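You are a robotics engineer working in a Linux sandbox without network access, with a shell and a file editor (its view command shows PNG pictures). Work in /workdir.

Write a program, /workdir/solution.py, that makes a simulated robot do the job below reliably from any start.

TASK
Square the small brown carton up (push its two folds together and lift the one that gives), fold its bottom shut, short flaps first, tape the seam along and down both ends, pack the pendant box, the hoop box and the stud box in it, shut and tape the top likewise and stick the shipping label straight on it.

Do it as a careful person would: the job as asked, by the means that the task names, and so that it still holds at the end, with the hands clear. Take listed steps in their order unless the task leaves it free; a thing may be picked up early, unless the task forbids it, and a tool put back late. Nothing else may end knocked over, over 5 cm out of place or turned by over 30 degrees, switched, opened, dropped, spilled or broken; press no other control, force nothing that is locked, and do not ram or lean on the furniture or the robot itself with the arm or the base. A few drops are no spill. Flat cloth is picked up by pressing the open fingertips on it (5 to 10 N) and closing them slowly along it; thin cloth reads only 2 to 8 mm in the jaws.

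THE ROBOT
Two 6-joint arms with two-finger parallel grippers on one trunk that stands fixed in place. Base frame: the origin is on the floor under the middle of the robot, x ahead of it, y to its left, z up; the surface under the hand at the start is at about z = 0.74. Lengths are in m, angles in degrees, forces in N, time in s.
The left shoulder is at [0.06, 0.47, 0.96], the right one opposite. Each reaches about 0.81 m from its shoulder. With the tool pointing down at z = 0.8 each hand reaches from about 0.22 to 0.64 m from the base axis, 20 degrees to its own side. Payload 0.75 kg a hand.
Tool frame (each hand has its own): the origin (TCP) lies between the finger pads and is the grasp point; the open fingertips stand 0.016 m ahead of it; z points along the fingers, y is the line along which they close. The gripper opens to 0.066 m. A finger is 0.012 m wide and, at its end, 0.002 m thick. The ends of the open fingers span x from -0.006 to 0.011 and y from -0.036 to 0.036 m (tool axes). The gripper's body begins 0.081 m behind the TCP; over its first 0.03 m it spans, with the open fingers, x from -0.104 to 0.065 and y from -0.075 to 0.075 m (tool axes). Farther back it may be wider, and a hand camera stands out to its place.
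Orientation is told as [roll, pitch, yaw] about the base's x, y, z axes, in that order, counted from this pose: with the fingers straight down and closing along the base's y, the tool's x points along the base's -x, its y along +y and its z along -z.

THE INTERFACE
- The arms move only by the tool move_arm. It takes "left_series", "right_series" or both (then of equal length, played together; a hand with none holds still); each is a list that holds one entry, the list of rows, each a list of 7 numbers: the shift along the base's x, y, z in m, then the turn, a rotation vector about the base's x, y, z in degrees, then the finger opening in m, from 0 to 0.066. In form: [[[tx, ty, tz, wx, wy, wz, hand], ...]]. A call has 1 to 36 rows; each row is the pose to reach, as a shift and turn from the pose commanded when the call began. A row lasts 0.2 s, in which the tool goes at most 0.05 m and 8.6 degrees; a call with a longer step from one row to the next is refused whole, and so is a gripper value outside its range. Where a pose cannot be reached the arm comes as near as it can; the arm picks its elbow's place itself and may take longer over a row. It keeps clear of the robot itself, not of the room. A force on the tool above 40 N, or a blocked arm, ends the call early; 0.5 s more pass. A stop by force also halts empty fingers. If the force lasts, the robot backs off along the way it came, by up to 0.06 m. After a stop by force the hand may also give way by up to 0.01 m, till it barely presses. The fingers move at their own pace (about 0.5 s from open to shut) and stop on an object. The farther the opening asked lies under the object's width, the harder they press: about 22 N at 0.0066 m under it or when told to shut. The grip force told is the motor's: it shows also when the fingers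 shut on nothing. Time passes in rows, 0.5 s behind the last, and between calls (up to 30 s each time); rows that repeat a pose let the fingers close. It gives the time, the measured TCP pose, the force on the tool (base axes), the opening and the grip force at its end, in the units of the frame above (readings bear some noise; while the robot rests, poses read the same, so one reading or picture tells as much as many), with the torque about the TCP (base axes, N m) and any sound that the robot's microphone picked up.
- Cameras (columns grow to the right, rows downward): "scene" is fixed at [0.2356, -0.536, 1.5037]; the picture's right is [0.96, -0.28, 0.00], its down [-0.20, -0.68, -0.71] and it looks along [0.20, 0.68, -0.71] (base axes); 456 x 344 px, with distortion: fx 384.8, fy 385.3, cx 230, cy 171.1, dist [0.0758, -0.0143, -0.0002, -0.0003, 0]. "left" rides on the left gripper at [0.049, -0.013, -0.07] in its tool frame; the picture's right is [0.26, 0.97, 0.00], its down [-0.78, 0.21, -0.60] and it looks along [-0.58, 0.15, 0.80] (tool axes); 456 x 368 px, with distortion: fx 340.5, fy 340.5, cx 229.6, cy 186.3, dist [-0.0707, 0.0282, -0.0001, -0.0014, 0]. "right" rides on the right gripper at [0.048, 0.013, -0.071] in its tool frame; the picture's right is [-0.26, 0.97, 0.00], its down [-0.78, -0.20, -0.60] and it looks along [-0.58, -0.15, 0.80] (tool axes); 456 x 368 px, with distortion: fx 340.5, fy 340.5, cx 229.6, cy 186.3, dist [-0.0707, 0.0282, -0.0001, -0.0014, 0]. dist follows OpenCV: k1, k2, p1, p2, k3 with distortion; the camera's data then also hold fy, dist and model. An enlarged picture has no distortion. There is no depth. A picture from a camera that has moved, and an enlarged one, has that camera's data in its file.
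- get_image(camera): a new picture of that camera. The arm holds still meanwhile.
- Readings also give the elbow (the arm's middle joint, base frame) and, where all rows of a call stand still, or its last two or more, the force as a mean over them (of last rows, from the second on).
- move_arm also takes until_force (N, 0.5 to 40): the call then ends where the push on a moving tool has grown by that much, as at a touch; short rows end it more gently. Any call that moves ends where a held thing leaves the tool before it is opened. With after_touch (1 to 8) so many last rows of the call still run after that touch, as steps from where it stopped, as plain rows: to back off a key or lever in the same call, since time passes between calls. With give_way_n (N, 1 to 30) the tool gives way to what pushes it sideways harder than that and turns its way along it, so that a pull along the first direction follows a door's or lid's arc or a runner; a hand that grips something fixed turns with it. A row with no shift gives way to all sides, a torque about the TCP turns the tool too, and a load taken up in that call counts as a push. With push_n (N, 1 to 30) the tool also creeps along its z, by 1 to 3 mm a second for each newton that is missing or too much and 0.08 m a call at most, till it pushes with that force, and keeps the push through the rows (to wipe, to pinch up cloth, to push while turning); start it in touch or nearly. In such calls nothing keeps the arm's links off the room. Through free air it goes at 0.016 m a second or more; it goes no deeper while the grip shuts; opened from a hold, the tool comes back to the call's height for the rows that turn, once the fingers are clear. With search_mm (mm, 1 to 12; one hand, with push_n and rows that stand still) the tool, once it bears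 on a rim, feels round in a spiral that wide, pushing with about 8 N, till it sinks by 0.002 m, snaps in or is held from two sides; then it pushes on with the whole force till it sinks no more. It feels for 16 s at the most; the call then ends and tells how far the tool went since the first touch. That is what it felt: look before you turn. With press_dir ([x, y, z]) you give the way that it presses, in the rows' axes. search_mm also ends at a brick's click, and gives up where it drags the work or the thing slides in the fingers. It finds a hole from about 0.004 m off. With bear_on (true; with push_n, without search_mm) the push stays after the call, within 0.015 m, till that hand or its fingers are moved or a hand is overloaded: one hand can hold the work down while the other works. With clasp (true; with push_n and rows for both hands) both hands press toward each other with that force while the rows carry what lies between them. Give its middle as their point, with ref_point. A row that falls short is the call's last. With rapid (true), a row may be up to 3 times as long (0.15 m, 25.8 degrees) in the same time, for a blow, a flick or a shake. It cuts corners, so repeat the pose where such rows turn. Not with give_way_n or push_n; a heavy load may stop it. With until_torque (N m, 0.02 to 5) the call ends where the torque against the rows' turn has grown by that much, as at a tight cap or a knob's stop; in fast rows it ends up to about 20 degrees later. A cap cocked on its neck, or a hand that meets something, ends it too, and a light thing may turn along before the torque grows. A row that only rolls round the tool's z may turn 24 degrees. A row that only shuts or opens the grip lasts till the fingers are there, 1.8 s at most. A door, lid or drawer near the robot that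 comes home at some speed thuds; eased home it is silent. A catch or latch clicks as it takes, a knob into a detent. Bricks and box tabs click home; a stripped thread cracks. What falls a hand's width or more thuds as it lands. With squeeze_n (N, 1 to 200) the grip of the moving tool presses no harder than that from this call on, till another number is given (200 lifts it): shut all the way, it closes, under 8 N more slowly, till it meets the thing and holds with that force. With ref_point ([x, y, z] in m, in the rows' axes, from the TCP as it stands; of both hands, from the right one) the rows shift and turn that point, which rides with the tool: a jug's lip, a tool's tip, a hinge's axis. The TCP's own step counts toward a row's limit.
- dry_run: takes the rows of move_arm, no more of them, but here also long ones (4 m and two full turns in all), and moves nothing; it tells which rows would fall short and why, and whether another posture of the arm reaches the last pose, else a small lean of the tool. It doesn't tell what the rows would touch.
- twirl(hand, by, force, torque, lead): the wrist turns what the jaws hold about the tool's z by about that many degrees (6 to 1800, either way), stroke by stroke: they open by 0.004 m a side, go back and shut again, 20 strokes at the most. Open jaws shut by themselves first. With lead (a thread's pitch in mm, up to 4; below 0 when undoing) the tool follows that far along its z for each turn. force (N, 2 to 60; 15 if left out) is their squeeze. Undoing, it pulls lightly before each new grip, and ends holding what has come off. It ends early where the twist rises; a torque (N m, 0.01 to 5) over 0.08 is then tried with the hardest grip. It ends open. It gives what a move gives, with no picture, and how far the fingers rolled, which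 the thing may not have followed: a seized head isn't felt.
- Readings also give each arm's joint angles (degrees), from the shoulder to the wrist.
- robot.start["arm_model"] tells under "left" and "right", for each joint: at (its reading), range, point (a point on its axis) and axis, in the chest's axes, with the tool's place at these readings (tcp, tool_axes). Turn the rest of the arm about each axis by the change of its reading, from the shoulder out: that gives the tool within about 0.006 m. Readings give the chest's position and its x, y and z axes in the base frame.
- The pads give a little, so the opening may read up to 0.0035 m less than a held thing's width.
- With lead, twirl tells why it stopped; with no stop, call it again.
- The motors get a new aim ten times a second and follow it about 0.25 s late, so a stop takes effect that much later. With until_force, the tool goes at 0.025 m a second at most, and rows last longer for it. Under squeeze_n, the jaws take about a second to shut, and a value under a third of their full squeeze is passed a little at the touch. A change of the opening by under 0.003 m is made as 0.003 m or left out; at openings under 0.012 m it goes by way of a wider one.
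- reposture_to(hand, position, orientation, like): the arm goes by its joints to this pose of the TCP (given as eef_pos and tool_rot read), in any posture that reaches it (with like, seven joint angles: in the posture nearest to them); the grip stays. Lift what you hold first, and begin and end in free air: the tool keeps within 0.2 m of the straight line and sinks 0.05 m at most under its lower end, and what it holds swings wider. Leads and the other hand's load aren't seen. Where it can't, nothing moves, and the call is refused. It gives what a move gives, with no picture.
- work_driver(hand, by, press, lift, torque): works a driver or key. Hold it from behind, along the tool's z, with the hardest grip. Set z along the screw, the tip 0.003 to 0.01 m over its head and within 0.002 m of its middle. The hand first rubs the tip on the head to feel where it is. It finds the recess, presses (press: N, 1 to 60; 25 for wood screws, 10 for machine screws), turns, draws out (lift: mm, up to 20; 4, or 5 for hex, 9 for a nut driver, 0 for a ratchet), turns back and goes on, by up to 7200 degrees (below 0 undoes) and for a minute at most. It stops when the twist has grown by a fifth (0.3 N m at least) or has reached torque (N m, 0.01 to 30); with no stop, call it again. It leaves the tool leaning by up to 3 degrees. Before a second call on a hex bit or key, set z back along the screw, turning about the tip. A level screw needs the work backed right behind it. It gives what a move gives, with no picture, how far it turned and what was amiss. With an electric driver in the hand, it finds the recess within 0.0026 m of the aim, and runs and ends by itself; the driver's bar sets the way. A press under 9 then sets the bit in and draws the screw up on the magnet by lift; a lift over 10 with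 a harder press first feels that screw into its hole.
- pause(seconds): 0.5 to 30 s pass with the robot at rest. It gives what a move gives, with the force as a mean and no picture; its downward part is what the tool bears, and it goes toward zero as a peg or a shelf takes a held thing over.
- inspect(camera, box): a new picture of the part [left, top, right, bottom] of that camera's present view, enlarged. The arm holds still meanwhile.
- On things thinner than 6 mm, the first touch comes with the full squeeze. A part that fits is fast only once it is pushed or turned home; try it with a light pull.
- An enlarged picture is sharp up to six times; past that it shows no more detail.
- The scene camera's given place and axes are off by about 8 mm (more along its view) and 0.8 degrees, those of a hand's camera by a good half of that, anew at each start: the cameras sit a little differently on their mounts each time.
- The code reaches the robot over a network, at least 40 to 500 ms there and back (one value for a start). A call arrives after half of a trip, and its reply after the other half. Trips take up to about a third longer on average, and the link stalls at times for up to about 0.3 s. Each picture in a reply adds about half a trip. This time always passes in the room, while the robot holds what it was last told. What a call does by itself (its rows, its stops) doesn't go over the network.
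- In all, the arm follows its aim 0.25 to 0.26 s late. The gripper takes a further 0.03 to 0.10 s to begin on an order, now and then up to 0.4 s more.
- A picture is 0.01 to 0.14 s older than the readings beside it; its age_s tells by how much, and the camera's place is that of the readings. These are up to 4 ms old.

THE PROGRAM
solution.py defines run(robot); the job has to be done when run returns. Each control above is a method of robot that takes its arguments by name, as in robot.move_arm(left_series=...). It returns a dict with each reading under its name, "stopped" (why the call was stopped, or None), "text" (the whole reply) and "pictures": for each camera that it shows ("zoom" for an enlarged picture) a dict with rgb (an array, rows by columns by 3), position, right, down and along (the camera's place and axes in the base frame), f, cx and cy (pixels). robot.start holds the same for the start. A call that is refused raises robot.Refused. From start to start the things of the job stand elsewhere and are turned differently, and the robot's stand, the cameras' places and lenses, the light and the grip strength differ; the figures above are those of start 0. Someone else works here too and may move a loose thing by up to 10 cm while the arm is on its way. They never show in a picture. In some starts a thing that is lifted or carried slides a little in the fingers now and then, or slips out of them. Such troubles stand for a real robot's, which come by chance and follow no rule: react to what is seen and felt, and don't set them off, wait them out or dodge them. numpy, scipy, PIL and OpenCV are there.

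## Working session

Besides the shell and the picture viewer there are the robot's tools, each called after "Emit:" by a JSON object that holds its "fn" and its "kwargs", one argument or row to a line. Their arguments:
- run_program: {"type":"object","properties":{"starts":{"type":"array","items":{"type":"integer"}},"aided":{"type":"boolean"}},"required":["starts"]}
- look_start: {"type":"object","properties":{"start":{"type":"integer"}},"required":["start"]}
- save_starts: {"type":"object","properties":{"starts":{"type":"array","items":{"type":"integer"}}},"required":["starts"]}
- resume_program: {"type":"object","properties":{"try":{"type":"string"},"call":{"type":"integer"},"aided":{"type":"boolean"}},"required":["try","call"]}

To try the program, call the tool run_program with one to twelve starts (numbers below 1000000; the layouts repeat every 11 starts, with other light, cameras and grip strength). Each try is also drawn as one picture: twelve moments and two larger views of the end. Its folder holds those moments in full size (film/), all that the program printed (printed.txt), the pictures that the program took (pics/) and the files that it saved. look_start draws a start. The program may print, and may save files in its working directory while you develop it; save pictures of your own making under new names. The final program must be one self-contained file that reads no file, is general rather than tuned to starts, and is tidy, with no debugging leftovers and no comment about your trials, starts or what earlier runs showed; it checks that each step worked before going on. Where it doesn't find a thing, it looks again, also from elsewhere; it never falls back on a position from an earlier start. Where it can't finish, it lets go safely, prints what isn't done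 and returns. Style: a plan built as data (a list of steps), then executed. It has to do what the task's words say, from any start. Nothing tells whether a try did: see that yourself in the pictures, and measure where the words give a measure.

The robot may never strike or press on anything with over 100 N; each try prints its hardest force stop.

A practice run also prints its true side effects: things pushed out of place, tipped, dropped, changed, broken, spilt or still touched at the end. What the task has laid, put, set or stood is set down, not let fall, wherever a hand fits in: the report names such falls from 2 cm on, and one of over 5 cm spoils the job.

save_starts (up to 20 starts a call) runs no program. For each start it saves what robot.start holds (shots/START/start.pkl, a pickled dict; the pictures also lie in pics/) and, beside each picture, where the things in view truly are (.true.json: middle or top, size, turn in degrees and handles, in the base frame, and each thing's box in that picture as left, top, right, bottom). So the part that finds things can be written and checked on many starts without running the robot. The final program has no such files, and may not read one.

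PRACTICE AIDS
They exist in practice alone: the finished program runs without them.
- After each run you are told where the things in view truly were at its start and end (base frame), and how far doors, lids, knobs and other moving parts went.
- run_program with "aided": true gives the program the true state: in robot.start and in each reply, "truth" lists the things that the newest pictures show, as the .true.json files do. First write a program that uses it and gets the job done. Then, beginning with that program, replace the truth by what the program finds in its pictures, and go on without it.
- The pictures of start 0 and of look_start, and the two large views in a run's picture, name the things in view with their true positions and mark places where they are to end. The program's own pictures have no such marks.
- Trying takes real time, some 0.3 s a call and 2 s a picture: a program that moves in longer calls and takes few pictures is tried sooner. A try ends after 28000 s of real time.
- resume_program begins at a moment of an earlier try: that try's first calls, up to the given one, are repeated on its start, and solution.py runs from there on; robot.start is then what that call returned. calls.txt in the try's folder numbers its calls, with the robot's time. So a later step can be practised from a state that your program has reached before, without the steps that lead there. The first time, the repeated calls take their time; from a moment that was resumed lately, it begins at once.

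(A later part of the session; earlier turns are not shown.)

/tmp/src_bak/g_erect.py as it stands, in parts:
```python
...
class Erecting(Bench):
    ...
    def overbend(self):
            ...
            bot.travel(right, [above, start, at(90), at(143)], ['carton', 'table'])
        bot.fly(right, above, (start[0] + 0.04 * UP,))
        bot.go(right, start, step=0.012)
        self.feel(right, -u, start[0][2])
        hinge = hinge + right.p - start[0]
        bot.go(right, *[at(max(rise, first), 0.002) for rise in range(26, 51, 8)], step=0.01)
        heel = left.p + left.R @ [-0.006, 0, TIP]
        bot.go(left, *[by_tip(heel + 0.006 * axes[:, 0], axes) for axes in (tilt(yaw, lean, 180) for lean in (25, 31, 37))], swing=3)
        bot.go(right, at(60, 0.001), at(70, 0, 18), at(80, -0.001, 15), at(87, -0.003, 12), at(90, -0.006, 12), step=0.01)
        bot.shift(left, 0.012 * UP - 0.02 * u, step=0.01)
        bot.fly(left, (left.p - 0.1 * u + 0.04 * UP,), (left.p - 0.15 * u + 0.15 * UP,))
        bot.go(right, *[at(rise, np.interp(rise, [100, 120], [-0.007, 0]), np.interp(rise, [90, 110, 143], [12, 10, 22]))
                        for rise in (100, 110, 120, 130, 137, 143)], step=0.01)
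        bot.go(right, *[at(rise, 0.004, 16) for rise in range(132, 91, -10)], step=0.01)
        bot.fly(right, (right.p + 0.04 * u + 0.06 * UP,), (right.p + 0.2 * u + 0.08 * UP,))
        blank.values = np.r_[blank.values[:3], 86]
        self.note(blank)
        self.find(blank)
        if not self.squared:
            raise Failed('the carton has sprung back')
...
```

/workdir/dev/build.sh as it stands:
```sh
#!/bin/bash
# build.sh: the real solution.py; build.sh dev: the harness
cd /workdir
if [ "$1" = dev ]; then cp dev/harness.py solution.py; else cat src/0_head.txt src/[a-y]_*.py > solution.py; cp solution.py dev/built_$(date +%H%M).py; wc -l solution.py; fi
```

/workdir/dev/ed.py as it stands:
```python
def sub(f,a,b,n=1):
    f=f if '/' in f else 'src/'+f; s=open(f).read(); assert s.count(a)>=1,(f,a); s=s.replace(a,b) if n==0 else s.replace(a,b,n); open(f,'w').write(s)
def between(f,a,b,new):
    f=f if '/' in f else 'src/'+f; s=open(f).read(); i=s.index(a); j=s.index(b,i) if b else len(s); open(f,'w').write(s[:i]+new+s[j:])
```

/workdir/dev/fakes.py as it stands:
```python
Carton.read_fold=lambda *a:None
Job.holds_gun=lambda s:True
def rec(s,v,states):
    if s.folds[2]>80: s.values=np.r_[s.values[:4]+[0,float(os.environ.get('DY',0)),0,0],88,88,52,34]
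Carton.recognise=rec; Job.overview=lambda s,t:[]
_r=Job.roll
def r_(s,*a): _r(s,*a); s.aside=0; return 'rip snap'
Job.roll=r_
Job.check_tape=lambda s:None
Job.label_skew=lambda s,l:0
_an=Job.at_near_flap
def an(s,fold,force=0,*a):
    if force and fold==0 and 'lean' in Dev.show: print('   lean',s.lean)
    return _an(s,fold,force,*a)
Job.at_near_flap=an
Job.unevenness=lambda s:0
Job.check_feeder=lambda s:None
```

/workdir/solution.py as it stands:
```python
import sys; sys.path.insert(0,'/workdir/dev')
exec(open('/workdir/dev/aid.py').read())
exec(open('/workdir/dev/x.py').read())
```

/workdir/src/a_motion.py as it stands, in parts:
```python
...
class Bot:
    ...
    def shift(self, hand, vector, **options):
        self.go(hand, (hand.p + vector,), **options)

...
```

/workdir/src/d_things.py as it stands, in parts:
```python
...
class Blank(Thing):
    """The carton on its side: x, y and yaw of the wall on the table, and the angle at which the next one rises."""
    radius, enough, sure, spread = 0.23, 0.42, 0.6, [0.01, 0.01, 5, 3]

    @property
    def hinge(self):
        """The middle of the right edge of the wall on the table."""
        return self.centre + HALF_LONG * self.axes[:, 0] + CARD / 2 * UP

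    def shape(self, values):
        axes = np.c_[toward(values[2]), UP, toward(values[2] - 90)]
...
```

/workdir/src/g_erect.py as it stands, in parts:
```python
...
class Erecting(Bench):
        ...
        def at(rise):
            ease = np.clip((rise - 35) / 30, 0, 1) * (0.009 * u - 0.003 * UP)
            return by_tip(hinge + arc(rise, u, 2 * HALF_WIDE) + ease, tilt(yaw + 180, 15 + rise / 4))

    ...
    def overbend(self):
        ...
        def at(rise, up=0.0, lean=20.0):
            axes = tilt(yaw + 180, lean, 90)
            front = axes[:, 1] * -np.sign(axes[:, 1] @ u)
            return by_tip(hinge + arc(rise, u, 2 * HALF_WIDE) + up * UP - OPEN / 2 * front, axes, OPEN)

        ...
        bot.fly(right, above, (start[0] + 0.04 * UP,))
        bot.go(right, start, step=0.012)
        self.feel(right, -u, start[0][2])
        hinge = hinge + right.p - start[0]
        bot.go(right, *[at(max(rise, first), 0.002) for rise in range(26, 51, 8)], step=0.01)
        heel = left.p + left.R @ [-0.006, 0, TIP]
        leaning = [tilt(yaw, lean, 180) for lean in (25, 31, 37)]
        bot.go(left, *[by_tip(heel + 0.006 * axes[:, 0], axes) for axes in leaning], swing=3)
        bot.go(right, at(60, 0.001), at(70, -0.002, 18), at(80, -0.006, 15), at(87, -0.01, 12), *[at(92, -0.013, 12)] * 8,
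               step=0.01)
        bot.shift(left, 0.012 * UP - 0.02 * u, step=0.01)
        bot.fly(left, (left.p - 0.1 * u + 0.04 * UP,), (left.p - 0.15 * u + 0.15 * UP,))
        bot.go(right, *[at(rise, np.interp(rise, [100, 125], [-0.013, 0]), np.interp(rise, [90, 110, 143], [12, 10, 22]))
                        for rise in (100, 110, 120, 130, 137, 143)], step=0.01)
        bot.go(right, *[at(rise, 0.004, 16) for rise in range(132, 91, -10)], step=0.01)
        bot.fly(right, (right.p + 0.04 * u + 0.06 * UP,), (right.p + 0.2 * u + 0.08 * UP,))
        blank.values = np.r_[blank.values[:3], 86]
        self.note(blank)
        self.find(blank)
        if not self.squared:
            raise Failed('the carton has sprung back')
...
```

```bash
cd /workdir && cut -c1-170 runs/144_start1030/log.txt; cat > /tmp/e6.py <<'EOF'
exec(open('dev/ed.py').read())
sub('g_erect.py','''        bot.go(right, at(60, 0.001), at(70, 0, 18), at(80, -0.001, 15), at(87, -0.003, 12), at(90, -0.006, 12), step=0.01)
''','''        bot.go(right, at(60, 0.001), at(70, -0.002, 18), at(80, -0.006, 15), at(87, -0.01, 12), *[at(92, -0.013, 12)] * 8,
               step=0.01)
''')
sub('g_erect.py',"np.interp(rise, [100, 120], [-0.007, 0])","np.interp(rise, [100, 125], [-0.013, 0])")
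EOF
python3 /tmp/e6.py
```

```text
resumed 141_start1030/mark_04_ 0.09
 252 123 r [ 0.338 -0.007  0.918] lag [ 7  2 12] F [ -5 -12   8] w 0.0662 [0.006 0.    0.002] c [0.331 0.065 0.829] yaw -85 tip 6 phi 89 
 254 124 r [ 0.338 -0.006  0.918] lag [ 7  2 12] F [ -5 -10   8] w 0.0662 [ 0.002 -0.002  0.001] c [0.331 0.065 0.829] yaw -85 tip 6 phi 89 
 256 125 r [ 0.335 -0.005  0.909] lag [4 3 2] F [0 0 2] w 0.0659 [0.002 0.    0.005] c [0.328 0.086 0.79 ] yaw -86 phi 38 
 258 126 r [0.322 0.109 0.841] lag [ 1 -1 -5] F [ -7 -15   2] w 0.0659 [0.003 0.    0.007] c [0.327 0.1   0.777] yaw -87 phi 27 
 260 128 r [ 0.331 -0.003  0.908] lag [ 0  0 -5] F [ 7 11 -1] w 0.0659 [0.004 0.001 0.007] c [0.327 0.1   0.777] yaw -87 phi 27 
 262 129 r [ 0.347 -0.203  0.996] lag [1 0 2] F [6 6 1] w 0.0659 [0.004 0.001 0.008] c [0.327 0.1   0.777] yaw -87 phi 27 
  f20 carton s q0.75 [0.325 0.165] [-88, 27] err [1, -2, 0, 0] 5s
STOP 264 ('overbend',) Failed('the carton has sprung back') g:134
  c [0.327 0.1   0.777] yaw -87 phi 27 
```

Emit:
{"fn": "resume_program", "kwargs": {
  "try": "141_start1030",
  "call": 236,
  "aided": true
}}

```text
start 1030: the program ran to its end; ended at 441 s after 29 calls; force stops 0; side effects: none; picture: runs/145_start1030/film.png
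truly, at the start (base frame, m): pendant box middle [0.26, -0.044, 0.757], turned 0.0 degrees; small brown carton inside top [0.33, 0.275, 0.818], turned -90.0 degrees; hoop box middle [0.549, 0.082, 0.757], turned -180.0 degrees; stud box middle [0.413, -0.146, 0.757], turned 34.0 degrees; shipping label middle [0.563, -0.05, 0.815], turned -90.0 degrees; small brown carton left wall middle [0.37, 0.3, 0.748], turned to 2.0 degrees (shut 90.0, open 0.0); small brown carton left top flap middle [0.45, 0.3, 0.748], turned to 0.0 degrees (shut 90.0, open 0.0); small brown carton left bottom flap middle [0.29, 0.3, 0.748], turned to 0.0 degrees (shut 90.0, open 0.0); small brown carton front top flap middle [0.454, 0.275, 0.742], turned to 0.0 degrees (shut 90.0, open 0.0); small brown carton front bottom flap middle [0.286, 0.275, 0.742], turned to 0.0 degrees (shut 90.0, open 0.0); small brown carton back bottom flap middle [0.286, 0.125, 0.751], turned to 0.0 degrees (shut 90.0, open 0.0); small brown carton right wall middle [0.37, 0.1, 0.744], turned to 2.0 degrees (shut 90.0, open 0.0); small brown carton back wall middle [0.37, 0.125, 0.751], turned to 178.0 degrees (shut 90.0, open 0.0); red tape gun middle [0.404, 0.504, 0.769], turned 10.0 degrees; small brown carton back top flap middle [0.454, 0.125, 0.751], turned to 0.0 degrees (shut 90.0, open 0.0); small brown carton right top flap middle [0.45, 0.1, 0.744], turned to -0.0 degrees (shut 90.0, open 0.0)
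truly, at the end (base frame, m): small brown carton middle [0.32, 0.1, 0.742], turned -84.0 degrees; pendant box middle [0.313, -0.482, 0.757], turned 90.0 degrees; hoop box middle [0.313, -0.376, 0.757], turned 91.0 degrees; stud box middle [0.317, -0.594, 0.757], turned 91.0 degrees; shipping label middle [0.563, -0.05, 0.815], turned -90.0 degrees; small brown carton left wall middle [0.311, 0.191, 0.818], turned to 82.0 degrees (shut 90.0, open 0.0); small brown carton left top flap middle [0.39, 0.2, 0.818], turned to 0.0 degrees (shut 90.0, open 0.0); small brown carton left bottom flap middle [0.231, 0.183, 0.818], turned to 0.0 degrees (shut 90.0, open 0.0); red tape gun middle [0.404, 0.504, 0.769], turned 10.0 degrees; small brown carton right wall middle [0.332, -0.011, 0.818], turned to 82.0 degrees (shut 90.0, open 0.0); small brown carton right bottom flap middle [0.253, -0.02, 0.818], turned to -0.0 degrees (shut 90.0, open 0.0); small brown carton right top flap middle [0.412, -0.003, 0.818], turned to -0.0 degrees (shut 90.0, open 0.0); small brown carton back wall middle [0.323, 0.08, 0.894], turned to 98.0 degrees (shut 90.0, open 0.0); small brown carton back top flap middle [0.406, 0.089, 0.894], turned to 0.0 degrees (shut 90.0, open 0.0); small brown carton back bottom flap middle [0.239, 0.071, 0.894], turned to 0.0 degrees (shut 90.0, open 0.0); black fan pendant middle [0.505, -0.315, 0.77], turned -90.0 degrees
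truly, parts that move: small brown carton left wall turns from 90 (shut) to 0 (open) degrees: 2 at the start, 2 to 135 on the way, 82 at the end; small brown carton left top flap turns from 90 (shut) to 0 (open) degrees: 0 at the start, 0 to 0 on the way, 0 at the end; small brown carton left bottom flap turns from 90 (shut) to 0 (open) degrees: 0 at the start, 0 to 0 on the way, 0 at the end; small brown carton front top flap turns from 90 (shut) to 0 (open) degrees: 0 at the start, 0 to 0.1 on the way, 0.1 at the end; small brown carton front bottom flap turns from 90 (shut) to 0 (open) degrees: 0 at the start, 0 to 0.1 on the way, 0.1 at the end; small brown carton back bottom flap turns from 90 (shut) to 0 (open) degrees: 0 at the start, 0 to 0 on the way, 0 at the end; small brown carton right wall turns from 90 (shut) to 0 (open) degrees: 2 at the start, 2 to 135 on the way, 82 at the end; small brown carton back wall turns from 90 (shut) to 0 (open) degrees: 178 at the start, 45 to 178 on the way, 98 at the end
END t 441
```

```bash
cd /workdir && cut -c1-170 runs/145_start1030/log.txt
```

```text
resumed 141_start1030/mark_04_ 0.09
 252 123 r [ 0.335 -0.004  0.904] lag [5 0 4] F [-4 -9  3] w 0.0659 [0.006 0.001 0.002] c [0.33  0.066 0.818] yaw -86 phi 97 
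 254 125 r [ 0.335 -0.003  0.904] lag [5 0 4] F [-4 -8  3] w 0.0659 [ 0.002 -0.003  0.001] c [0.33  0.066 0.818] yaw -85 phi 97 
 256 126 r [ 0.335 -0.003  0.903] lag [5 0 3] F [-3 -7  4] w 0.0659 [ 0.003 -0.001  0.005] c [0.33  0.067 0.818] yaw -85 phi 97 
 258 127 r [0.327 0.114 0.865] lag [ 6  4 18] F [ -7 -16  14] w 0.0659 [ 0.003 -0.     0.007] c [0.326 0.155 0.796] yaw -85 phi 135 
 260 129 r [ 0.331 -0.004  0.908] lag [ 0  0 -6] F [ 7 12  0] w 0.0659 [ 0.004 -0.     0.007] c [0.329 0.086 0.818] yaw -85 phi 82 
 262 130 r [ 0.346 -0.204  0.996] lag [0 0 1] F [6 6 1] w 0.0659 [ 0.004 -0.     0.008] c [0.329 0.086 0.818] yaw -85 phi 82 
  f20 carton s q0.62 [0.328 0.08 ] [-86, 86] err [0, -16, 0, 4] 0s
== 5 ('overbend',) done: call 265 t 441 rss 131
END t 441
```

```bash
cd /workdir && cat > /tmp/e7.py <<'EOF'
exec(open('dev/ed.py').read())
sub('g_erect.py',"at(87, -0.01, 12), *[at(92, -0.013, 12)] * 8","at(87, -0.011, 12), *[at(92, -0.015, 12)] * 8")
sub('g_erect.py',"np.interp(rise, [100, 125], [-0.013, 0])","np.interp(rise, [100, 125], [-0.014, 0])")
sub('d_things.py',"radius, enough, sure, spread = 0.23, 0.42, 0.6,","radius, enough, sure, spread = 0.23, 0.42, 0.68,")
EOF
python3 /tmp/e7.py; cat > dev/x.py <<'EOF'
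UNTIL=6; Dev.attempts=4; Dev.once=True
_f=Job.feel
def f_(s,h,d,z):
    _f(s,h,d,z)
    if Dev.once: s.bot.shift(h,0.016*UP); Dev.once=False
Job.feel=f_
Dev.verbose=('lift_fold',)
EOF
```

```text
(no output)
```

Emit:
{"fn": "resume_program", "kwargs": {
  "try": "141_start1030",
  "call": 236,
  "aided": true
}}

```text
start 1030: the program ran to its end; ended at 639 s after 133 calls; force stops 0; side effects: none; picture: runs/146_start1030/film.png
truly, at the start (base frame, m): pendant box middle [0.26, -0.044, 0.757], turned 0.0 degrees; small brown carton inside top [0.33, 0.275, 0.818], turned -90.0 degrees; hoop box middle [0.549, 0.082, 0.757], turned -180.0 degrees; stud box middle [0.413, -0.146, 0.757], turned 34.0 degrees; shipping label middle [0.563, -0.05, 0.815], turned -90.0 degrees; small brown carton left wall middle [0.37, 0.3, 0.748], turned to 2.0 degrees (shut 90.0, open 0.0); small brown carton left top flap middle [0.45, 0.3, 0.748], turned to 0.0 degrees (shut 90.0, open 0.0); small brown carton left bottom flap middle [0.29, 0.3, 0.748], turned to 0.0 degrees (shut 90.0, open 0.0); small brown carton front top flap middle [0.454, 0.275, 0.742], turned to 0.0 degrees (shut 90.0, open 0.0); small brown carton front bottom flap middle [0.286, 0.275, 0.742], turned to 0.0 degrees (shut 90.0, open 0.0); small brown carton back bottom flap middle [0.286, 0.125, 0.751], turned to 0.0 degrees (shut 90.0, open 0.0); small brown carton right wall middle [0.37, 0.1, 0.744], turned to 2.0 degrees (shut 90.0, open 0.0); small brown carton back wall middle [0.37, 0.125, 0.751], turned to 178.0 degrees (shut 90.0, open 0.0); red tape gun middle [0.404, 0.504, 0.769], turned 10.0 degrees; small brown carton back top flap middle [0.454, 0.125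, 0.751], turned to 0.0 degrees (shut 90.0, open 0.0); small brown carton right top flap middle [0.45, 0.1, 0.744], turned to -0.0 degrees (shut 90.0, open 0.0)
truly, at the end (base frame, m): small brown carton middle [0.317, 0.145, 0.861], turned -104.0 degrees; pendant box middle [0.313, -0.482, 0.757], turned 90.0 degrees; small brown carton inside top [0.391, 0.127, 0.901], turned -104.0 degrees; hoop box middle [0.313, -0.376, 0.757], turned 91.0 degrees; stud box middle [0.317, -0.594, 0.757], turned 91.0 degrees; shipping label middle [0.563, -0.05, 0.815], turned -90.0 degrees; small brown carton left wall middle [0.416, 0.229, 0.861], turned to 92.2 degrees (shut 90.0, open 0.0); small brown carton right wall middle [0.368, 0.031, 0.861], turned to 92.2 degrees (shut 90.0, open 0.0); small brown carton left bottom flap middle [0.416, 0.229, 0.941], turned to 0.0 degrees (shut 90.0, open 0.0); small brown carton right bottom flap middle [0.368, 0.031, 0.941], turned to -0.0 degrees (shut 90.0, open 0.0); small brown carton left top flap middle [0.416, 0.229, 0.782], turned to 0.0 degrees (shut 90.0, open 0.0); small brown carton right top flap middle [0.368, 0.031, 0.782], turned to -0.0 degrees (shut 90.0, open 0.0); small brown carton back wall middle [0.467, 0.115, 0.861], turned to 87.8 degrees (shut 90.0, open 0.0); small brown carton back bottom flap middle [0.467, 0.115, 0.945], turned to 0.0 degrees (shut 90.0, open 0.0); small brown carton front bottom flap middle [0.317, 0.145, 0.945], turned to 0.2 degrees (shut 90.0, open 0.0); small brown carton back top flap middle [0.467, 0.115, 0.778], turned to 0.3 degrees (shut 90.0, open 0.0)
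truly, parts that move: small brown carton left wall turns from 90 (shut) to 0 (open) degrees: 2 at the start, 2 to 135 on the way, 92.2 at the end; small brown carton left top flap turns from 90 (shut) to 0 (open) degrees: 0 at the start, 0 to 0 on the way, 0 at the end; small brown carton left bottom flap turns from 90 (shut) to 0 (open) degrees: 0 at the start, 0 to 0 on the way, 0 at the end; small brown carton front top flap turns from 90 (shut) to 0 (open) degrees: 0 at the start, 0 to 1.3 on the way, 0.3 at the end; small brown carton front bottom flap turns from 90 (shut) to 0 (open) degrees: 0 at the start, 0 to 0.2 on the way, 0.2 at the end; small brown carton back bottom flap turns from 90 (shut) to 0 (open) degrees: 0 at the start, 0 to 0 on the way, 0 at the end; small brown carton right wall turns from 90 (shut) to 0 (open) degrees: 2 at the start, 2 to 135 on the way, 92.2 at the end; small brown carton back wall turns from 90 (shut) to 0 (open) degrees: 178 at the start, 45 to 178 on the way, 87.8 at the end
RETRY 258 ('overbend',) Failed('the carton has sprung back') g:135
END t 639
```

```bash
cd /workdir && cut -c1-150 runs/146_start1030/log.txt
```

```text
resumed 141_start1030/mark_04_ 0.09
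  f20 carton s q0.74 [0.32 0.17] [-87, 32] err [-2, -3, 0, 0] 5s
RETRY 258 ('overbend',) Failed('the carton has sprung back') g:135
  c [0.325 0.109 0.783] yaw -88 phi 32 
  f21 carton s q0.81 [0.32  0.171] [-87, 32] err [-2, -3, 0, 0] 0s
== 2 ('see_blank',) done: call 267 t 455 rss 130
  f22 carton sl q0.76 [0.32  0.171] [-87, 32] err [-2, -2, 0, 0] 1s
  f23 carton sl q0.55 [0.327 0.041] [-91, 4] err [3, 0, -1, -1] 9s
== 3 ('slide_blank',) done: call 281 t 487 rss 151
 285 touch_:58 l [0.329 0.166 0.784] lag [ 1  0 -1] F [ 1 -1  3] w 0.0000 | c [ 0.325 -0.034  0.75 ] yaw -90 phi 5 
 287 touch_:59 l [0.329 0.166 0.769] lag [1 0 0] F [ 0 -1  3] w 0.0000 | c [ 0.325 -0.034  0.75 ] yaw -90 phi 5 
 293 touch(5) l [0.328 0.167 0.757] lag [0 1 3] F [-10  10  15] w 0.0000 | c [ 0.325 -0.034  0.75 ] yaw -90 phi 5 
 298 touch_:58 r [ 0.324 -0.233  0.786] lag [-1  0  0] F [3 2 3] w 0.0000 | c [ 0.325 -0.034  0.75 ] yaw -90 phi 5 
 300 touch_:59 r [ 0.324 -0.233  0.769] lag [-1  0 -1] F [1 1 4] w 0.0000 | c [ 0.325 -0.034  0.75 ] yaw -90 phi 5 
 306 touch(5) r [ 0.321 -0.235  0.756] lag [-3 -2  2] F [-11 -10  20] w 0.0000 | c [ 0.325 -0.034  0.75 ] yaw -90 phi 5 
 308 lift_f:82 r [ 0.323 -0.236  0.761] lag [-2 -2 -1] F [ 3  0 -6] w 0.0000 | c [ 0.325 -0.034  0.75 ] yaw -90 phi 5 
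 316 feel(7) r [ 0.327 -0.204  0.76 ] lag [ 2 -6 -3] F [-5 -7  4] w 0.0000 | c [ 0.325 -0.019  0.753] yaw -90 tip 2 phi 7 
 318 lift_f:90 r [ 0.332 -0.09   0.893] lag [ 4 -3 -3] F [-5 -8  1] w 0.0000 | c [0.317 0.037 0.834] yaw -92 tip 8 phi 68 
 320 lift_f:91 r [ 0.331 -0.175  0.827] lag [ 3 -4 -1] F [ 0 -2  4] w 0.0000 | c [ 0.317 -0.004  0.79 ] yaw -92 phi 38 
 322 lift_f:92 r [ 0.329 -0.242  0.849] lag [ 2 -2  1] F [ 6  4 -2] w 0.0000 | c [ 0.316 -0.013  0.774] yaw -93 tip 5 phi 21 
  f24 carton sr q0.64 [0.321 0.053] [-94, 21] err [2, -2, -2, 0] 10s
== 4 ('lift_fold',) done: call 326 t 553 rss 151
  f25 carton s q0.72 [0.33  0.087] [-92, 83] err [0, -8, -1, 1] 0s
== 5 ('overbend',) done: call 347 t 597 rss 158
  f26 carton s q0.76 [0.329 0.09 ] [-91, 82] err [-1, -4, 0, 0] 0s
  f27 carton s q0.71 [0.402 0.123] [-105, 92, 1, 0, 0, 2] err [1, -2, 0, 0, 1, 0, 0, 2] 0s
== 6 ('stand_up',) done: call 369 t 639 rss 149
END t 639
```

```bash
cd /workdir && echo 'UNTIL=99' > dev/x.py && python3 dev/fake.py 7 2>&1 | grep -E "STOP|END|Error"; dev/build.sh && cp solution.py dev/solution_147.py && awk 'length>131' solution.py | wc -l; python3 -m pyflakes solution.py 2>&1 | head
```

```text
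END t 0
2399 solution.py
0
python3.13: No module named pyflakes
```

Emit:
{"fn": "run_program", "kwargs": {
  "starts": [1036,1037,1038,1039,1040,1041,1042,1043,1044,1045,1046]
}}

```text
start 1036: the simulator could not run this start; take another

start 1037: the simulator could not run this start; take another

start 1038: the simulator could not run this start; take another

start 1039: the simulator could not run this start; take another

start 1040: the simulator could not run this start; take another

start 1041: the simulator could not run this start; take another

start 1042: the simulator could not run this start; take another

start 1043: the simulator could not run this start; take another

start 1044: the simulator could not run this start; take another

start 1045: the simulator could not run this start; take another

start 1046: the simulator could not run this start; take another
```

```bash
cd /workdir; df -h /workdir /tmp | cat; free -m; du -sh runs; ls runs | tail -14; ps aux --sort=-rss | head -5 | cut -c1-160
```

```text
Filesystem      Size  Used Avail Use% Mounted on
/dev/vda        252G  7.2G   74G   9% /
/dev/vda        252G  7.2G   74G   9% /
               total        used        free      shared  buff/cache   available
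Mem:            3987         304        3751          13         110        3682
Swap:              0           0           0
5.7G	runs
144_start1030
145_start1030
146_start1030
147_start1036
147_start1037
147_start1038
147_start1039
147_start1040
147_start1041
147_start1042
147_start1043
147_start1044
147_start1045
147_start1046
USER       PID %CPU %MEM    VSZ   RSS TTY      STAT START   TIME COMMAND
root         1  0.3  0.4  72196 16412 ?        S<Ll Dec27   3:50 /process_api --firecracker-init --addr 0.0.0.0:2024 --max-ws-buffer-size 32768 --block-local-co
agent    25154  0.0  0.1   7112  4224 ?        R    08:40   0:00 ps aux --sort=-rss
agent      445  0.0  0.0   6176  3440 ?        Ss   Dec27   0:01 bash /dev/fd/3
```

```bash
cd /workdir && for s in 1036 1041 1046; do ls -la runs/147_start$s | head; tail -2 runs/147_start$s/calls.txt; cat runs/147_start$s/printed.txt; done 2>&1 | cut -c1-150
```

```text
total 144
drwxr-xr-x   4 agent agent   4096 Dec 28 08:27 .
drwxr-xr-x 224 agent agent  12288 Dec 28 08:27 ..
drwxr-xr-x   2 agent agent   4096 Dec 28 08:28 .link
drwxr-xr-x   2 agent agent   4096 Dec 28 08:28 pics
-rw-r--r--   1 agent agent      0 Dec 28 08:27 printed.txt
-rw-r--r--   1 agent agent 119093 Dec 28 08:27 solution.py
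tail: cannot open 'runs/147_start1036/calls.txt' for reading: No such file or directory
total 144
drwxr-xr-x   4 agent agent   4096 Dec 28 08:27 .
drwxr-xr-x 224 agent agent  12288 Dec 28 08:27 ..
drwxr-xr-x   2 agent agent   4096 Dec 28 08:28 .link
drwxr-xr-x   2 agent agent   4096 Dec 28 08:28 pics
-rw-r--r--   1 agent agent      0 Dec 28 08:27 printed.txt
-rw-r--r--   1 agent agent 119093 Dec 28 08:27 solution.py
tail: cannot open 'runs/147_start1041/calls.txt' for reading: No such file or directory
total 144
drwxr-xr-x   4 agent agent   4096 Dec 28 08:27 .
drwxr-xr-x 224 agent agent  12288 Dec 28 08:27 ..
drwxr-xr-x   2 agent agent   4096 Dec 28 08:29 .link
drwxr-xr-x   2 agent agent   4096 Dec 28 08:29 pics
-rw-r--r--   1 agent agent      0 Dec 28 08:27 printed.txt
-rw-r--r--   1 agent agent 119093 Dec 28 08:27 solution.py
tail: cannot open 'runs/147_start1046/calls.txt' for reading: No such file or directory
```

Emit:
{"fn": "run_program", "kwargs": {
  "starts": [1047,1048,1049,1050,1051,1052]
}}

```text
start 1047: the program ran to its end; ended at 1277 s after 859 calls; force stops 0; side effects: none; picture: runs/148_start1047/film.png
truly, at the start (base frame, m): small brown carton middle [0.449, 0.245, 0.742], turned -64.0 degrees; pendant box middle [0.477, -0.169, 0.757], turned 6.0 degrees; small brown carton inside top [0.413, 0.228, 0.819], turned -64.0 degrees; hoop box middle [0.354, 0.016, 0.757], turned -90.0 degrees; stud box middle [0.539, -0.058, 0.757], turned -76.0 degrees; shipping label middle [0.619, -0.081, 0.815], turned -91.0 degrees; small brown carton left bottom flap middle [0.366, 0.233, 0.748], turned to 0.0 degrees (shut 90.0, open 0.0); small brown carton front bottom flap middle [0.373, 0.209, 0.742], turned to -0.0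 degrees (shut 90.0, open 0.0); small brown carton left wall middle [0.438, 0.268, 0.748], turned to 2.0 degrees (shut 90.0, open 0.0); small brown carton left top flap middle [0.51, 0.303, 0.748], turned to 0.0 degrees (shut 90.0, open 0.0); small brown carton back bottom flap middle [0.438, 0.074, 0.751], turned to 0.0 degrees (shut 90.0, open 0.0); small brown carton front top flap middle [0.524, 0.282, 0.742], turned to -0.0 degrees (shut 90.0, open 0.0); small brown carton back wall middle [0.514, 0.11, 0.751], turned to 178.0 degrees (shut 90.0, open 0.0); small brown carton back top flap middle [0.589, 0.147, 0.751], turned to 0.0 degrees (shut 90.0, open 0.0); red tape gun middle [0.504, 0.504, 0.769], turned 10.0 degrees; label feeder middle [0.657, -0.082, 0.777], turned -91.0 degrees
truly, at the end (base frame, m): shipping label middle [0.373, 0.113, 0.835], turned -13.0 degrees; red tape gun middle [0.502, 0.503, 0.769], turned 16.0 degrees; small brown carton left wall middle [0.434, 0.206, 0.787], turned to 89.5 degrees (shut 90.0, open 0.0); small brown carton left top flap middle [0.426, 0.169, 0.829], turned to 89.9 degrees (shut 90.0, open 0.0); small brown carton back top flap middle [0.375, 0.114, 0.833], turned to 90.2 degrees (shut 90.0, open 0.0); small brown carton back wall middle [0.337, 0.123, 0.787], turned to 90.5 degrees (shut 90.0, open 0.0)
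truly, parts that move: small brown carton left bottom flap turns from 90 (shut) to 0 (open) degrees: 0 at the start, 0 to 96.9 on the way, 89.7 at the end; small brown carton front bottom flap turns from 90 (shut) to 0 (open) degrees: -0 at the start, -0 to 90.3 on the way, 90 at the end; small brown carton left wall turns from 90 (shut) to 0 (open) degrees: 2 at the start, 2 to 135 on the way, 89.5 at the end; small brown carton left top flap turns from 90 (shut) to 0 (open) degrees: 0 at the start, 0 to 95.9 on the way, 89.9 at the end; small brown carton back bottom flap turns from 90 (shut) to 0 (open) degrees: 0 at the start, -0.7 to 90.3 on the way, 90 at the end; small brown carton front top flap turns from 90 (shut) to 0 (open) degrees: -0 at the start, -1.3 to 90.3 on the way, 90.2 at the end; small brown carton back wall turns from 90 (shut) to 0 (open) degrees: 178 at the start, 45 to 178 on the way, 90.5 at the end; small brown carton back top flap turns from 90 (shut) to 0 (open) degrees: 0 at the start, -1.9 to 90.3 on the way, 90.2 at the end

start 1048: the program ran to its end; ended at 1302 s after 838 calls; force stops 0; side effects: none; picture: runs/148_start1048/film.png
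truly, at the start (base frame, m): pendant box middle [0.304, -0.074, 0.757], turned 21.0 degrees; small brown carton inside top [0.486, 0.291, 0.819], turned -127.0 degrees; hoop box middle [0.433, -0.074, 0.757], turned -76.0 degrees; stud box middle [0.525, -0.069, 0.757], turned 97.0 degrees; shipping label middle [0.609, -0.041, 0.815], turned -96.0 degrees; small brown carton back bottom flap middle [0.36, 0.198, 0.751], turned to 0.0 degrees (shut 90.0, open 0.0); small brown carton back wall middle [0.427, 0.147, 0.751], turned to 178.0 degrees (shut 90.0, open 0.0); small brown carton front bottom flap middle [0.45, 0.317, 0.742], turned to -0.0 degrees (shut 90.0, open 0.0); small brown carton right wall middle [0.412, 0.127, 0.744], turned to 2.0 degrees (shut 90.0, open 0.0); small brown carton left bottom flap middle [0.468, 0.335, 0.748], turned to 0.0 degrees (shut 90.0, open 0.0); small brown carton left wall middle [0.532, 0.287, 0.748], turned to 2.0 degrees (shut 90.0, open 0.0); small brown carton back top flap middle [0.494, 0.097, 0.751], turned to 0.0 degrees (shut 90.0, open 0.0); small brown carton right top flap middle [0.476, 0.079, 0.744], turned to -0.0 degrees (shut 90.0, open 0.0); small brown carton front top flap middle [0.584, 0.217, 0.742], turned to -0.0 degrees (shut 90.0, open 0.0); small brown carton left top flap middle [0.596, 0.239, 0.748], turned to 0.0 degrees (shut 90.0, open 0.0); red tape gun middle [0.454, 0.504, 0.769], turned 10.0 degrees
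truly, at the end (base frame, m): small brown carton middle [0.469, 0.111, 0.787], turned -100.0 degrees; shipping label middle [0.356, 0.133, 0.835], turned -8.0 degrees; red tape gun middle [0.462, 0.51, 0.769], turned 15.0 degrees; small brown carton left wall middle [0.411, 0.225, 0.787], turned to 89.8 degrees (shut 90.0, open 0.0); small brown carton left top flap middle [0.404, 0.188, 0.829], turned to 89.9 degrees (shut 90.0, open 0.0); small brown carton back top flap middle [0.355, 0.132, 0.833], turned to 90.2 degrees (shut 90.0, open 0.0); small brown carton back wall middle [0.317, 0.138, 0.787], turned to 90.2 degrees (shut 90.0, open 0.0); small brown carton front top flap middle [0.431, 0.118, 0.833], turned to 90.2 degrees (shut 90.0, open 0.0)
truly, parts that move: small brown carton back bottom flap turns from 90 (shut) to 0 (open) degrees: 0 at the start, -0.8 to 90.3 on the way, 90 at the end; small brown carton back wall turns from 90 (shut) to 0 (open) degrees: 178 at the start, 45 to 178 on the way, 90.2 at the end; small brown carton front bottom flap turns from 90 (shut) to 0 (open) degrees: -0 at the start, -1.5 to 90.2 on the way, 90 at the end; small brown carton right wall turns from 90 (shut) to 0 (open) degrees: 2 at the start, 2 to 135 on the way, 89.8 at the end; small brown carton left bottom flap turns from 90 (shut) to 0 (open) degrees: 0 at the start, 0 to 92.4 on the way, 89.7 at the end; small brown carton left wall turns from 90 (shut) to 0 (open) degrees: 2 at the start, 2 to 135 on the way, 89.8 at the end; small brown carton back top flap turns from 90 (shut) to 0 (open) degrees: 0 at the start, 0 to 90.3 on the way, 90.2 at the end; small brown carton right top flap turns from 90 (shut) to 0 (open) degrees: -0 at the start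, -0 to 94.5 on the way, 89.9 at the end

start 1049: the program ran to its end; ended at 1455 s after 924 calls; force stops 0; side effects: none; picture: runs/148_start1049/film.png
truly, at the start (base frame, m): pendant box middle [0.44, 0.081, 0.757], turned 13.0 degrees; small brown carton inside top [0.391, 0.392, 0.818], turned -127.0 degrees; hoop box middle [0.287, -0.03, 0.757], turned 49.0 degrees; stud box middle [0.482, -0.109, 0.757], turned 145.0 degrees; shipping label middle [0.594, 0.053, 0.815], turned -101.0 degrees; small brown carton left bottom flap middle [0.374, 0.436, 0.748], turned to 0.0 degrees (shut 90.0, open 0.0); small brown carton front bottom flap middle [0.356, 0.418, 0.742], turned to 0.0 degrees (shut 90.0, open 0.0); small brown carton left wall middle [0.438, 0.388, 0.748], turned to 2.0 degrees (shut 90.0, open 0.0); small brown carton back bottom flap middle [0.266, 0.298, 0.751], turned to 0.0 degrees (shut 90.0, open 0.0); small brown carton left top flap middle [0.502, 0.341, 0.748], turned to 0.0 degrees (shut 90.0, open 0.0); small brown carton back wall middle [0.334, 0.248, 0.751], turned to 178.0 degrees (shut 90.0, open 0.0); small brown carton front top flap middle [0.49, 0.318, 0.742], turned to 0.0 degrees (shut 90.0, open 0.0); red tape gun middle [0.404, 0.604, 0.769], turned 10.0 degrees; black fan pendant middle [0.505, -0.215, 0.77], turned -90.0 degrees; small brown carton back top flap middle [0.401, 0.198, 0.751], turned to 0.0 degrees (shut 90.0, open 0.0); small brown carton right top flap middle [0.383, 0.18, 0.744], turned to -0.0 degrees (shut 90.0, open 0.0)
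truly, at the end (base frame, m): small brown carton middle [0.48, -0.087, 0.787], turned -90.0 degrees; shipping label middle [0.365, -0.089, 0.835], turned -180.0 degrees; red tape gun middle [0.418, 0.592, 0.769], turned 2.0 degrees
truly, parts that move: small brown carton left bottom flap turns from 90 (shut) to 0 (open) degrees: 0 at the start, 0 to 97.1 on the way, 89.7 at the end; small brown carton front bottom flap turns from 90 (shut) to 0 (open) degrees: 0 at the start, -1.5 to 90.3 on the way, 90 at the end; small brown carton left wall turns from 90 (shut) to 0 (open) degrees: 2 at the start, 2 to 135 on the way, 89.6 at the end; small brown carton back bottom flap turns from 90 (shut) to 0 (open) degrees: 0 at the start, 0 to 90.3 on the way, 90 at the end; small brown carton left top flap turns from 90 (shut) to 0 (open) degrees: 0 at the start, 0 to 95.3 on the way, 89.9 at the end; small brown carton back wall turns from 90 (shut) to 0 (open) degrees: 178 at the start, 45 to 178 on the way, 90.4 at the end; small brown carton front top flap turns from 90 (shut) to 0 (open) degrees: 0 at the start, -0.4 to 90.3 on the way, 90.1 at the end; small brown carton back top flap turns from 90 (shut) to 0 (open) degrees: 0 at the start, -1.8 to 90.3 on the way, 90.3 at the end
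take_gun: stopped in row 7 (left hand): the held thing left the tool; the commanded pose is now the measured one
pack: stopped in row 2 (right hand): the held thing left the tool; the commanded pose is now the measured one

start 1050: the program ran to its end; ended at 1568 s after 827 calls; force stops 0; side effects: none; picture: runs/148_start1050/film.png
truly, at the start (base frame, m): pendant box middle [0.284, -0.09, 0.757], turned -120.0 degrees; small brown carton inside top [0.28, 0.275, 0.818], turned -90.0 degrees; hoop box middle [0.411, -0.108, 0.757], turned -144.0 degrees; stud box middle [0.503, 0.13, 0.757], turned 129.0 degrees; shipping label middle [0.513, -0.05, 0.815], turned -90.0 degrees; small brown carton left top flap middle [0.4, 0.3, 0.748], turned to 0.0 degrees (shut 90.0, open 0.0); small brown carton left wall middle [0.32, 0.3, 0.748], turned to 2.0 degrees (shut 90.0, open 0.0); small brown carton front top flap middle [0.404, 0.275, 0.742], turned to 0.0 degrees (shut 90.0, open 0.0); small brown carton left bottom flap middle [0.24, 0.3, 0.748], turned to 0.0 degrees (shut 90.0, open 0.0); small brown carton front bottom flap middle [0.236, 0.275, 0.742], turned to 0.0 degrees (shut 90.0, open 0.0); red tape gun middle [0.354, 0.504, 0.769], turned 10.0 degrees; small brown carton back top flap middle [0.404, 0.125, 0.751], turned to 0.0 degrees (shut 90.0, open 0.0); small brown carton right wall middle [0.32, 0.1, 0.744], turned to 2.0 degrees (shut 90.0, open 0.0); small brown carton back wall middle [0.32, 0.125, 0.751], turned to 178.0 degrees (shut 90.0, open 0.0); small brown carton right bottom flap middle [0.24, 0.1, 0.744], turned to -0.0 degrees (shut 90.0, open 0.0); small brown carton back bottom flap middle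 [0.236, 0.125, 0.751], turned to 0.0 degrees (shut 90.0, open 0.0)
truly, at the end (base frame, m): small brown carton middle [0.476, 0.11, 0.787], turned -103.0 degrees; shipping label middle [0.365, 0.133, 0.835], turned -13.0 degrees; red tape gun middle [0.371, 0.508, 0.769], turned 13.0 degrees; small brown carton left wall middle [0.423, 0.224, 0.787], turned to 88.5 degrees (shut 90.0, open 0.0); small brown carton left top flap middle [0.416, 0.187, 0.829], turned to 89.9 degrees (shut 90.0, open 0.0); hook bar middle [0.447, -0.52, 0.748], turned -90.0 degrees; small brown carton back top flap middle [0.363, 0.132, 0.833], turned to 90.3 degrees (shut 90.0, open 0.0); small brown carton back wall middle [0.325, 0.14, 0.787], turned to 91.5 degrees (shut 90.0, open 0.0); small brown carton front top flap middle [0.439, 0.118, 0.833], turned to 90.1 degrees (shut 90.0, open 0.0)
truly, parts that move: small brown carton left top flap turns from 90 (shut) to 0 (open) degrees: 0 at the start, 0 to 93.6 on the way, 89.9 at the end; small brown carton left wall turns from 90 (shut) to 0 (open) degrees: 2 at the start, 2 to 135 on the way, 88.5 at the end; small brown carton front top flap turns from 90 (shut) to 0 (open) degrees: 0 at the start, -1.5 to 90.3 on the way, 90.1 at the end; small brown carton left bottom flap turns from 90 (shut) to 0 (open) degrees: 0 at the start, 0 to 95.3 on the way, 89.7 at the end; small brown carton front bottom flap turns from 90 (shut) to 0 (open) degrees: 0 at the start, 0 to 90.3 on the way, 90 at the end; small brown carton back top flap turns from 90 (shut) to 0 (open) degrees: 0 at the start, -0.8 to 90.3 on the way, 90.3 at the end; small brown carton right wall turns from 90 (shut) to 0 (open) degrees: 2 at the start,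 2 to 135 on the way, 88.5 at the end; small brown carton back wall turns from 90 (shut) to 0 (open) degrees: 178 at the start, 45 to 178 on the way, 91.5 at the end
take_gun: stopped in row 15 (left hand): the held thing left the tool; the commanded pose is now the measured one

start 1051: the program ran to its end; ended at 1373 s after 868 calls; force stops 0; side effects: none; picture: runs/148_start1051/film.png
truly, at the start (base frame, m): small brown carton middle [0.503, 0.249, 0.742], turned -84.0 degrees; pendant box middle [0.326, -0.148, 0.757], turned -89.0 degrees; small brown carton inside top [0.464, 0.245, 0.818], turned -84.0 degrees; hoop box middle [0.521, -0.03, 0.757], turned 5.0 degrees; stud box middle [0.41, -0.189, 0.757], turned -104.0 degrees; shipping label middle [0.622, -0.084, 0.815], turned -106.0 degrees; small brown carton left bottom flap middle [0.421, 0.266, 0.748], turned to 0.0 degrees (shut 90.0, open 0.0); small brown carton front bottom flap middle [0.42, 0.24, 0.742], turned to 0.0 degrees (shut 90.0, open 0.0); small brown carton back bottom flap middle [0.434, 0.091, 0.751], turned to 0.0 degrees (shut 90.0, open 0.0); small brown carton left wall middle [0.501, 0.274, 0.748], turned to 2.0 degrees (shut 90.0, open 0.0); small brown carton right bottom flap middle [0.441, 0.067, 0.744], turned to -0.0 degrees (shut 90.0, open 0.0); small brown carton back wall middle [0.518, 0.099, 0.751], turned to 178.0 degrees (shut 90.0, open 0.0); small brown carton left top flap middle [0.58, 0.281, 0.748], turned to 0.0 degrees (shut 90.0, open 0.0); small brown carton front top flap middle [0.587, 0.257, 0.742], turned to 0.0 degrees (shut 90.0, open 0.0); small brown carton back top flap middle [0.601, 0.107, 0.751], turned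 to 0.0 degrees (shut 90.0, open 0.0); black fan pendant middle [0.555, -0.315, 0.77], turned -90.0 degrees
truly, at the end (base frame, m): small brown carton middle [0.471, 0.111, 0.787], turned -101.0 degrees; shipping label middle [0.358, 0.134, 0.835], turned -8.0 degrees; red tape gun middle [0.461, 0.512, 0.769], turned 17.0 degrees; small brown carton left wall middle [0.414, 0.225, 0.787], turned to 89.3 degrees (shut 90.0, open 0.0); small brown carton left top flap middle [0.408, 0.187, 0.829], turned to 89.9 degrees (shut 90.0, open 0.0); small brown carton back top flap middle [0.357, 0.131, 0.833], turned to 90.2 degrees (shut 90.0, open 0.0); small brown carton back wall middle [0.32, 0.138, 0.787], turned to 90.7 degrees (shut 90.0, open 0.0); small brown carton front top flap middle [0.433, 0.118, 0.833], turned to 90.2 degrees (shut 90.0, open 0.0); small brown carton back bottom flap middle [0.357, 0.131, 0.742], turned to 90.0 degrees (shut 90.0, open 0.0)
truly, parts that move: small brown carton left bottom flap turns from 90 (shut) to 0 (open) degrees: 0 at the start, 0 to 95.2 on the way, 89.7 at the end; small brown carton front bottom flap turns from 90 (shut) to 0 (open) degrees: 0 at the start, 0 to 90.3 on the way, 90 at the end; small brown carton back bottom flap turns from 90 (shut) to 0 (open) degrees: 0 at the start, 0 to 90.3 on the way, 90 at the end; small brown carton left wall turns from 90 (shut) to 0 (open) degrees: 2 at the start, 2 to 135 on the way, 89.3 at the end; small brown carton right bottom flap turns from 90 (shut) to 0 (open) degrees: -0 at the start, -0 to 95.2 on the way, 89.7 at the end; small brown carton back wall turns from 90 (shut) to 0 (open) degrees: 178 at the start, 45 to 178 on the way, 90.7 at the end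; small brown carton left top flap turns from 90 (shut) to 0 (open) degrees: 0 at the start, 0 to 94.7 on the way, 89.9 at the end; small brown carton front top flap turns from 90 (shut) to 0 (open) degrees: 0 at the start, -1.1 to 90.3 on the way, 90.2 at the end
pack: stopped in row 2 (right hand): the held thing left the tool; the commanded pose is now the measured one

start 1052: the program ran to its end; ended at 550 s after 340 calls; force stops 4, the hardest at 40 N; side effects: none; picture: runs/148_start1052/film.png
truly, at the start (base frame, m): small brown carton middle [0.37, 0.275, 0.742], turned -90.0 degrees; pendant box middle [0.26, -0.044, 0.757], turned 0.0 degrees; small brown carton inside top [0.33, 0.275, 0.818], turned -90.0 degrees; hoop box middle [0.549, 0.082, 0.757], turned -180.0 degrees; stud box middle [0.413, -0.146, 0.757], turned 34.0 degrees; shipping label middle [0.563, -0.05, 0.815], turned -90.0 degrees; small brown carton left wall middle [0.37, 0.3, 0.748], turned to 2.0 degrees (shut 90.0, open 0.0); small brown carton left top flap middle [0.45, 0.3, 0.748], turned to 0.0 degrees (shut 90.0, open 0.0); small brown carton left bottom flap middle [0.29, 0.3, 0.748], turned to 0.0 degrees (shut 90.0, open 0.0); small brown carton front top flap middle [0.454, 0.275, 0.742], turned to 0.0 degrees (shut 90.0, open 0.0); small brown carton front bottom flap middle [0.286, 0.275, 0.742], turned to 0.0 degrees (shut 90.0, open 0.0); small brown carton right wall middle [0.37, 0.1, 0.744], turned to 2.0 degrees (shut 90.0, open 0.0); small brown carton right bottom flap middle [0.29, 0.1, 0.744], turned to -0.0 degrees (shut 90.0, open 0.0); small brown carton back wall middle [0.37, 0.125, 0.751], turned to 178.0 degrees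 (shut 90.0, open 0.0); small brown carton back bottom flap middle [0.286, 0.125, 0.751], turned to 0.0 degrees (shut 90.0, open 0.0); small brown carton right top flap middle [0.45, 0.1, 0.744], turned to -0.0 degrees (shut 90.0, open 0.0)
truly, at the end (base frame, m): pendant box middle [0.26, -0.044, 0.757], turned 0.0 degrees; small brown carton inside top [0.33, 0.275, 0.818], turned -90.0 degrees; hoop box middle [0.549, 0.082, 0.757], turned -180.0 degrees; stud box middle [0.413, -0.146, 0.757], turned 34.0 degrees; shipping label middle [0.563, -0.05, 0.815], turned -90.0 degrees; red tape gun middle [0.404, 0.504, 0.769], turned 10.0 degrees; small brown carton left bottom flap middle [0.29, 0.3, 0.748], turned to 0.0 degrees (shut 90.0, open 0.0); small brown carton front bottom flap middle [0.286, 0.275, 0.742], turned to 0.0 degrees (shut 90.0, open 0.0); small brown carton left wall middle [0.37, 0.3, 0.748], turned to 2.0 degrees (shut 90.0, open 0.0); small brown carton left top flap middle [0.45, 0.3, 0.748], turned to 0.0 degrees (shut 90.0, open 0.0); small brown carton front top flap middle [0.454, 0.275, 0.742], turned to 0.0 degrees (shut 90.0, open 0.0); hook bar middle [0.497, -0.52, 0.748], turned -90.0 degrees; small brown carton back bottom flap middle [0.286, 0.125, 0.751], turned to 0.0 degrees (shut 90.0, open 0.0)
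truly, parts that move: small brown carton left wall turns from 90 (shut) to 0 (open) degrees: 2 at the start, 2 to 2 on the way, 2 at the end; small brown carton left top flap turns from 90 (shut) to 0 (open) degrees: 0 at the start, 0 to 0 on the way, 0 at the end; small brown carton left bottom flap turns from 90 (shut) to 0 (open) degrees: 0 at the start, 0 to 0 on the way, 0 at the end; small brown carton front top flap turns from 90 (shut) to 0 (open) degrees: 0 at the start, 0 to 0 on the way, 0 at the end; small brown carton front bottom flap turns from 90 (shut) to 0 (open) degrees: 0 at the start, 0 to 0 on the way, 0 at the end; small brown carton right wall turns from 90 (shut) to 0 (open) degrees: 2 at the start, 2 to 2 on the way, 2 at the end; small brown carton right bottom flap turns from 90 (shut) to 0 (open) degrees: -0 at the start, -0 to -0 on the way, -0 at the end; small brown carton back wall turns from 90 (shut) to 0 (open) degrees: 178 at the start, 178 to 178 on the way, 178 at the end
survey: stopped (left hand): the force on the tool passed its limit at 40 N (the readings are from after the stop); the commanded pose is now the measured one
survey: stopped (left hand): the force on the tool passed its limit at 40 N (the readings are from after the stop); the commanded pose is now the measured one
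survey: stopped (left hand): the force on the tool passed its limit at 40 N (the readings are from after the stop); the commanded pose is now the measured one
survey: stopped (left hand): the force on the tool passed its limit at 40 N (the readings are from after the stop); the commanded pose is now the measured one
Not done: find the things; set the boxes aside; square the carton up; stand the carton bottom up; fold the bottom shut; tape the bottom; put the tape gun back; turn the carton over; pack the pendant box; pack the hoop box; pack the stud box; fold the top shut; tape the top; put the tape gun back; take the label; stick the label on
```

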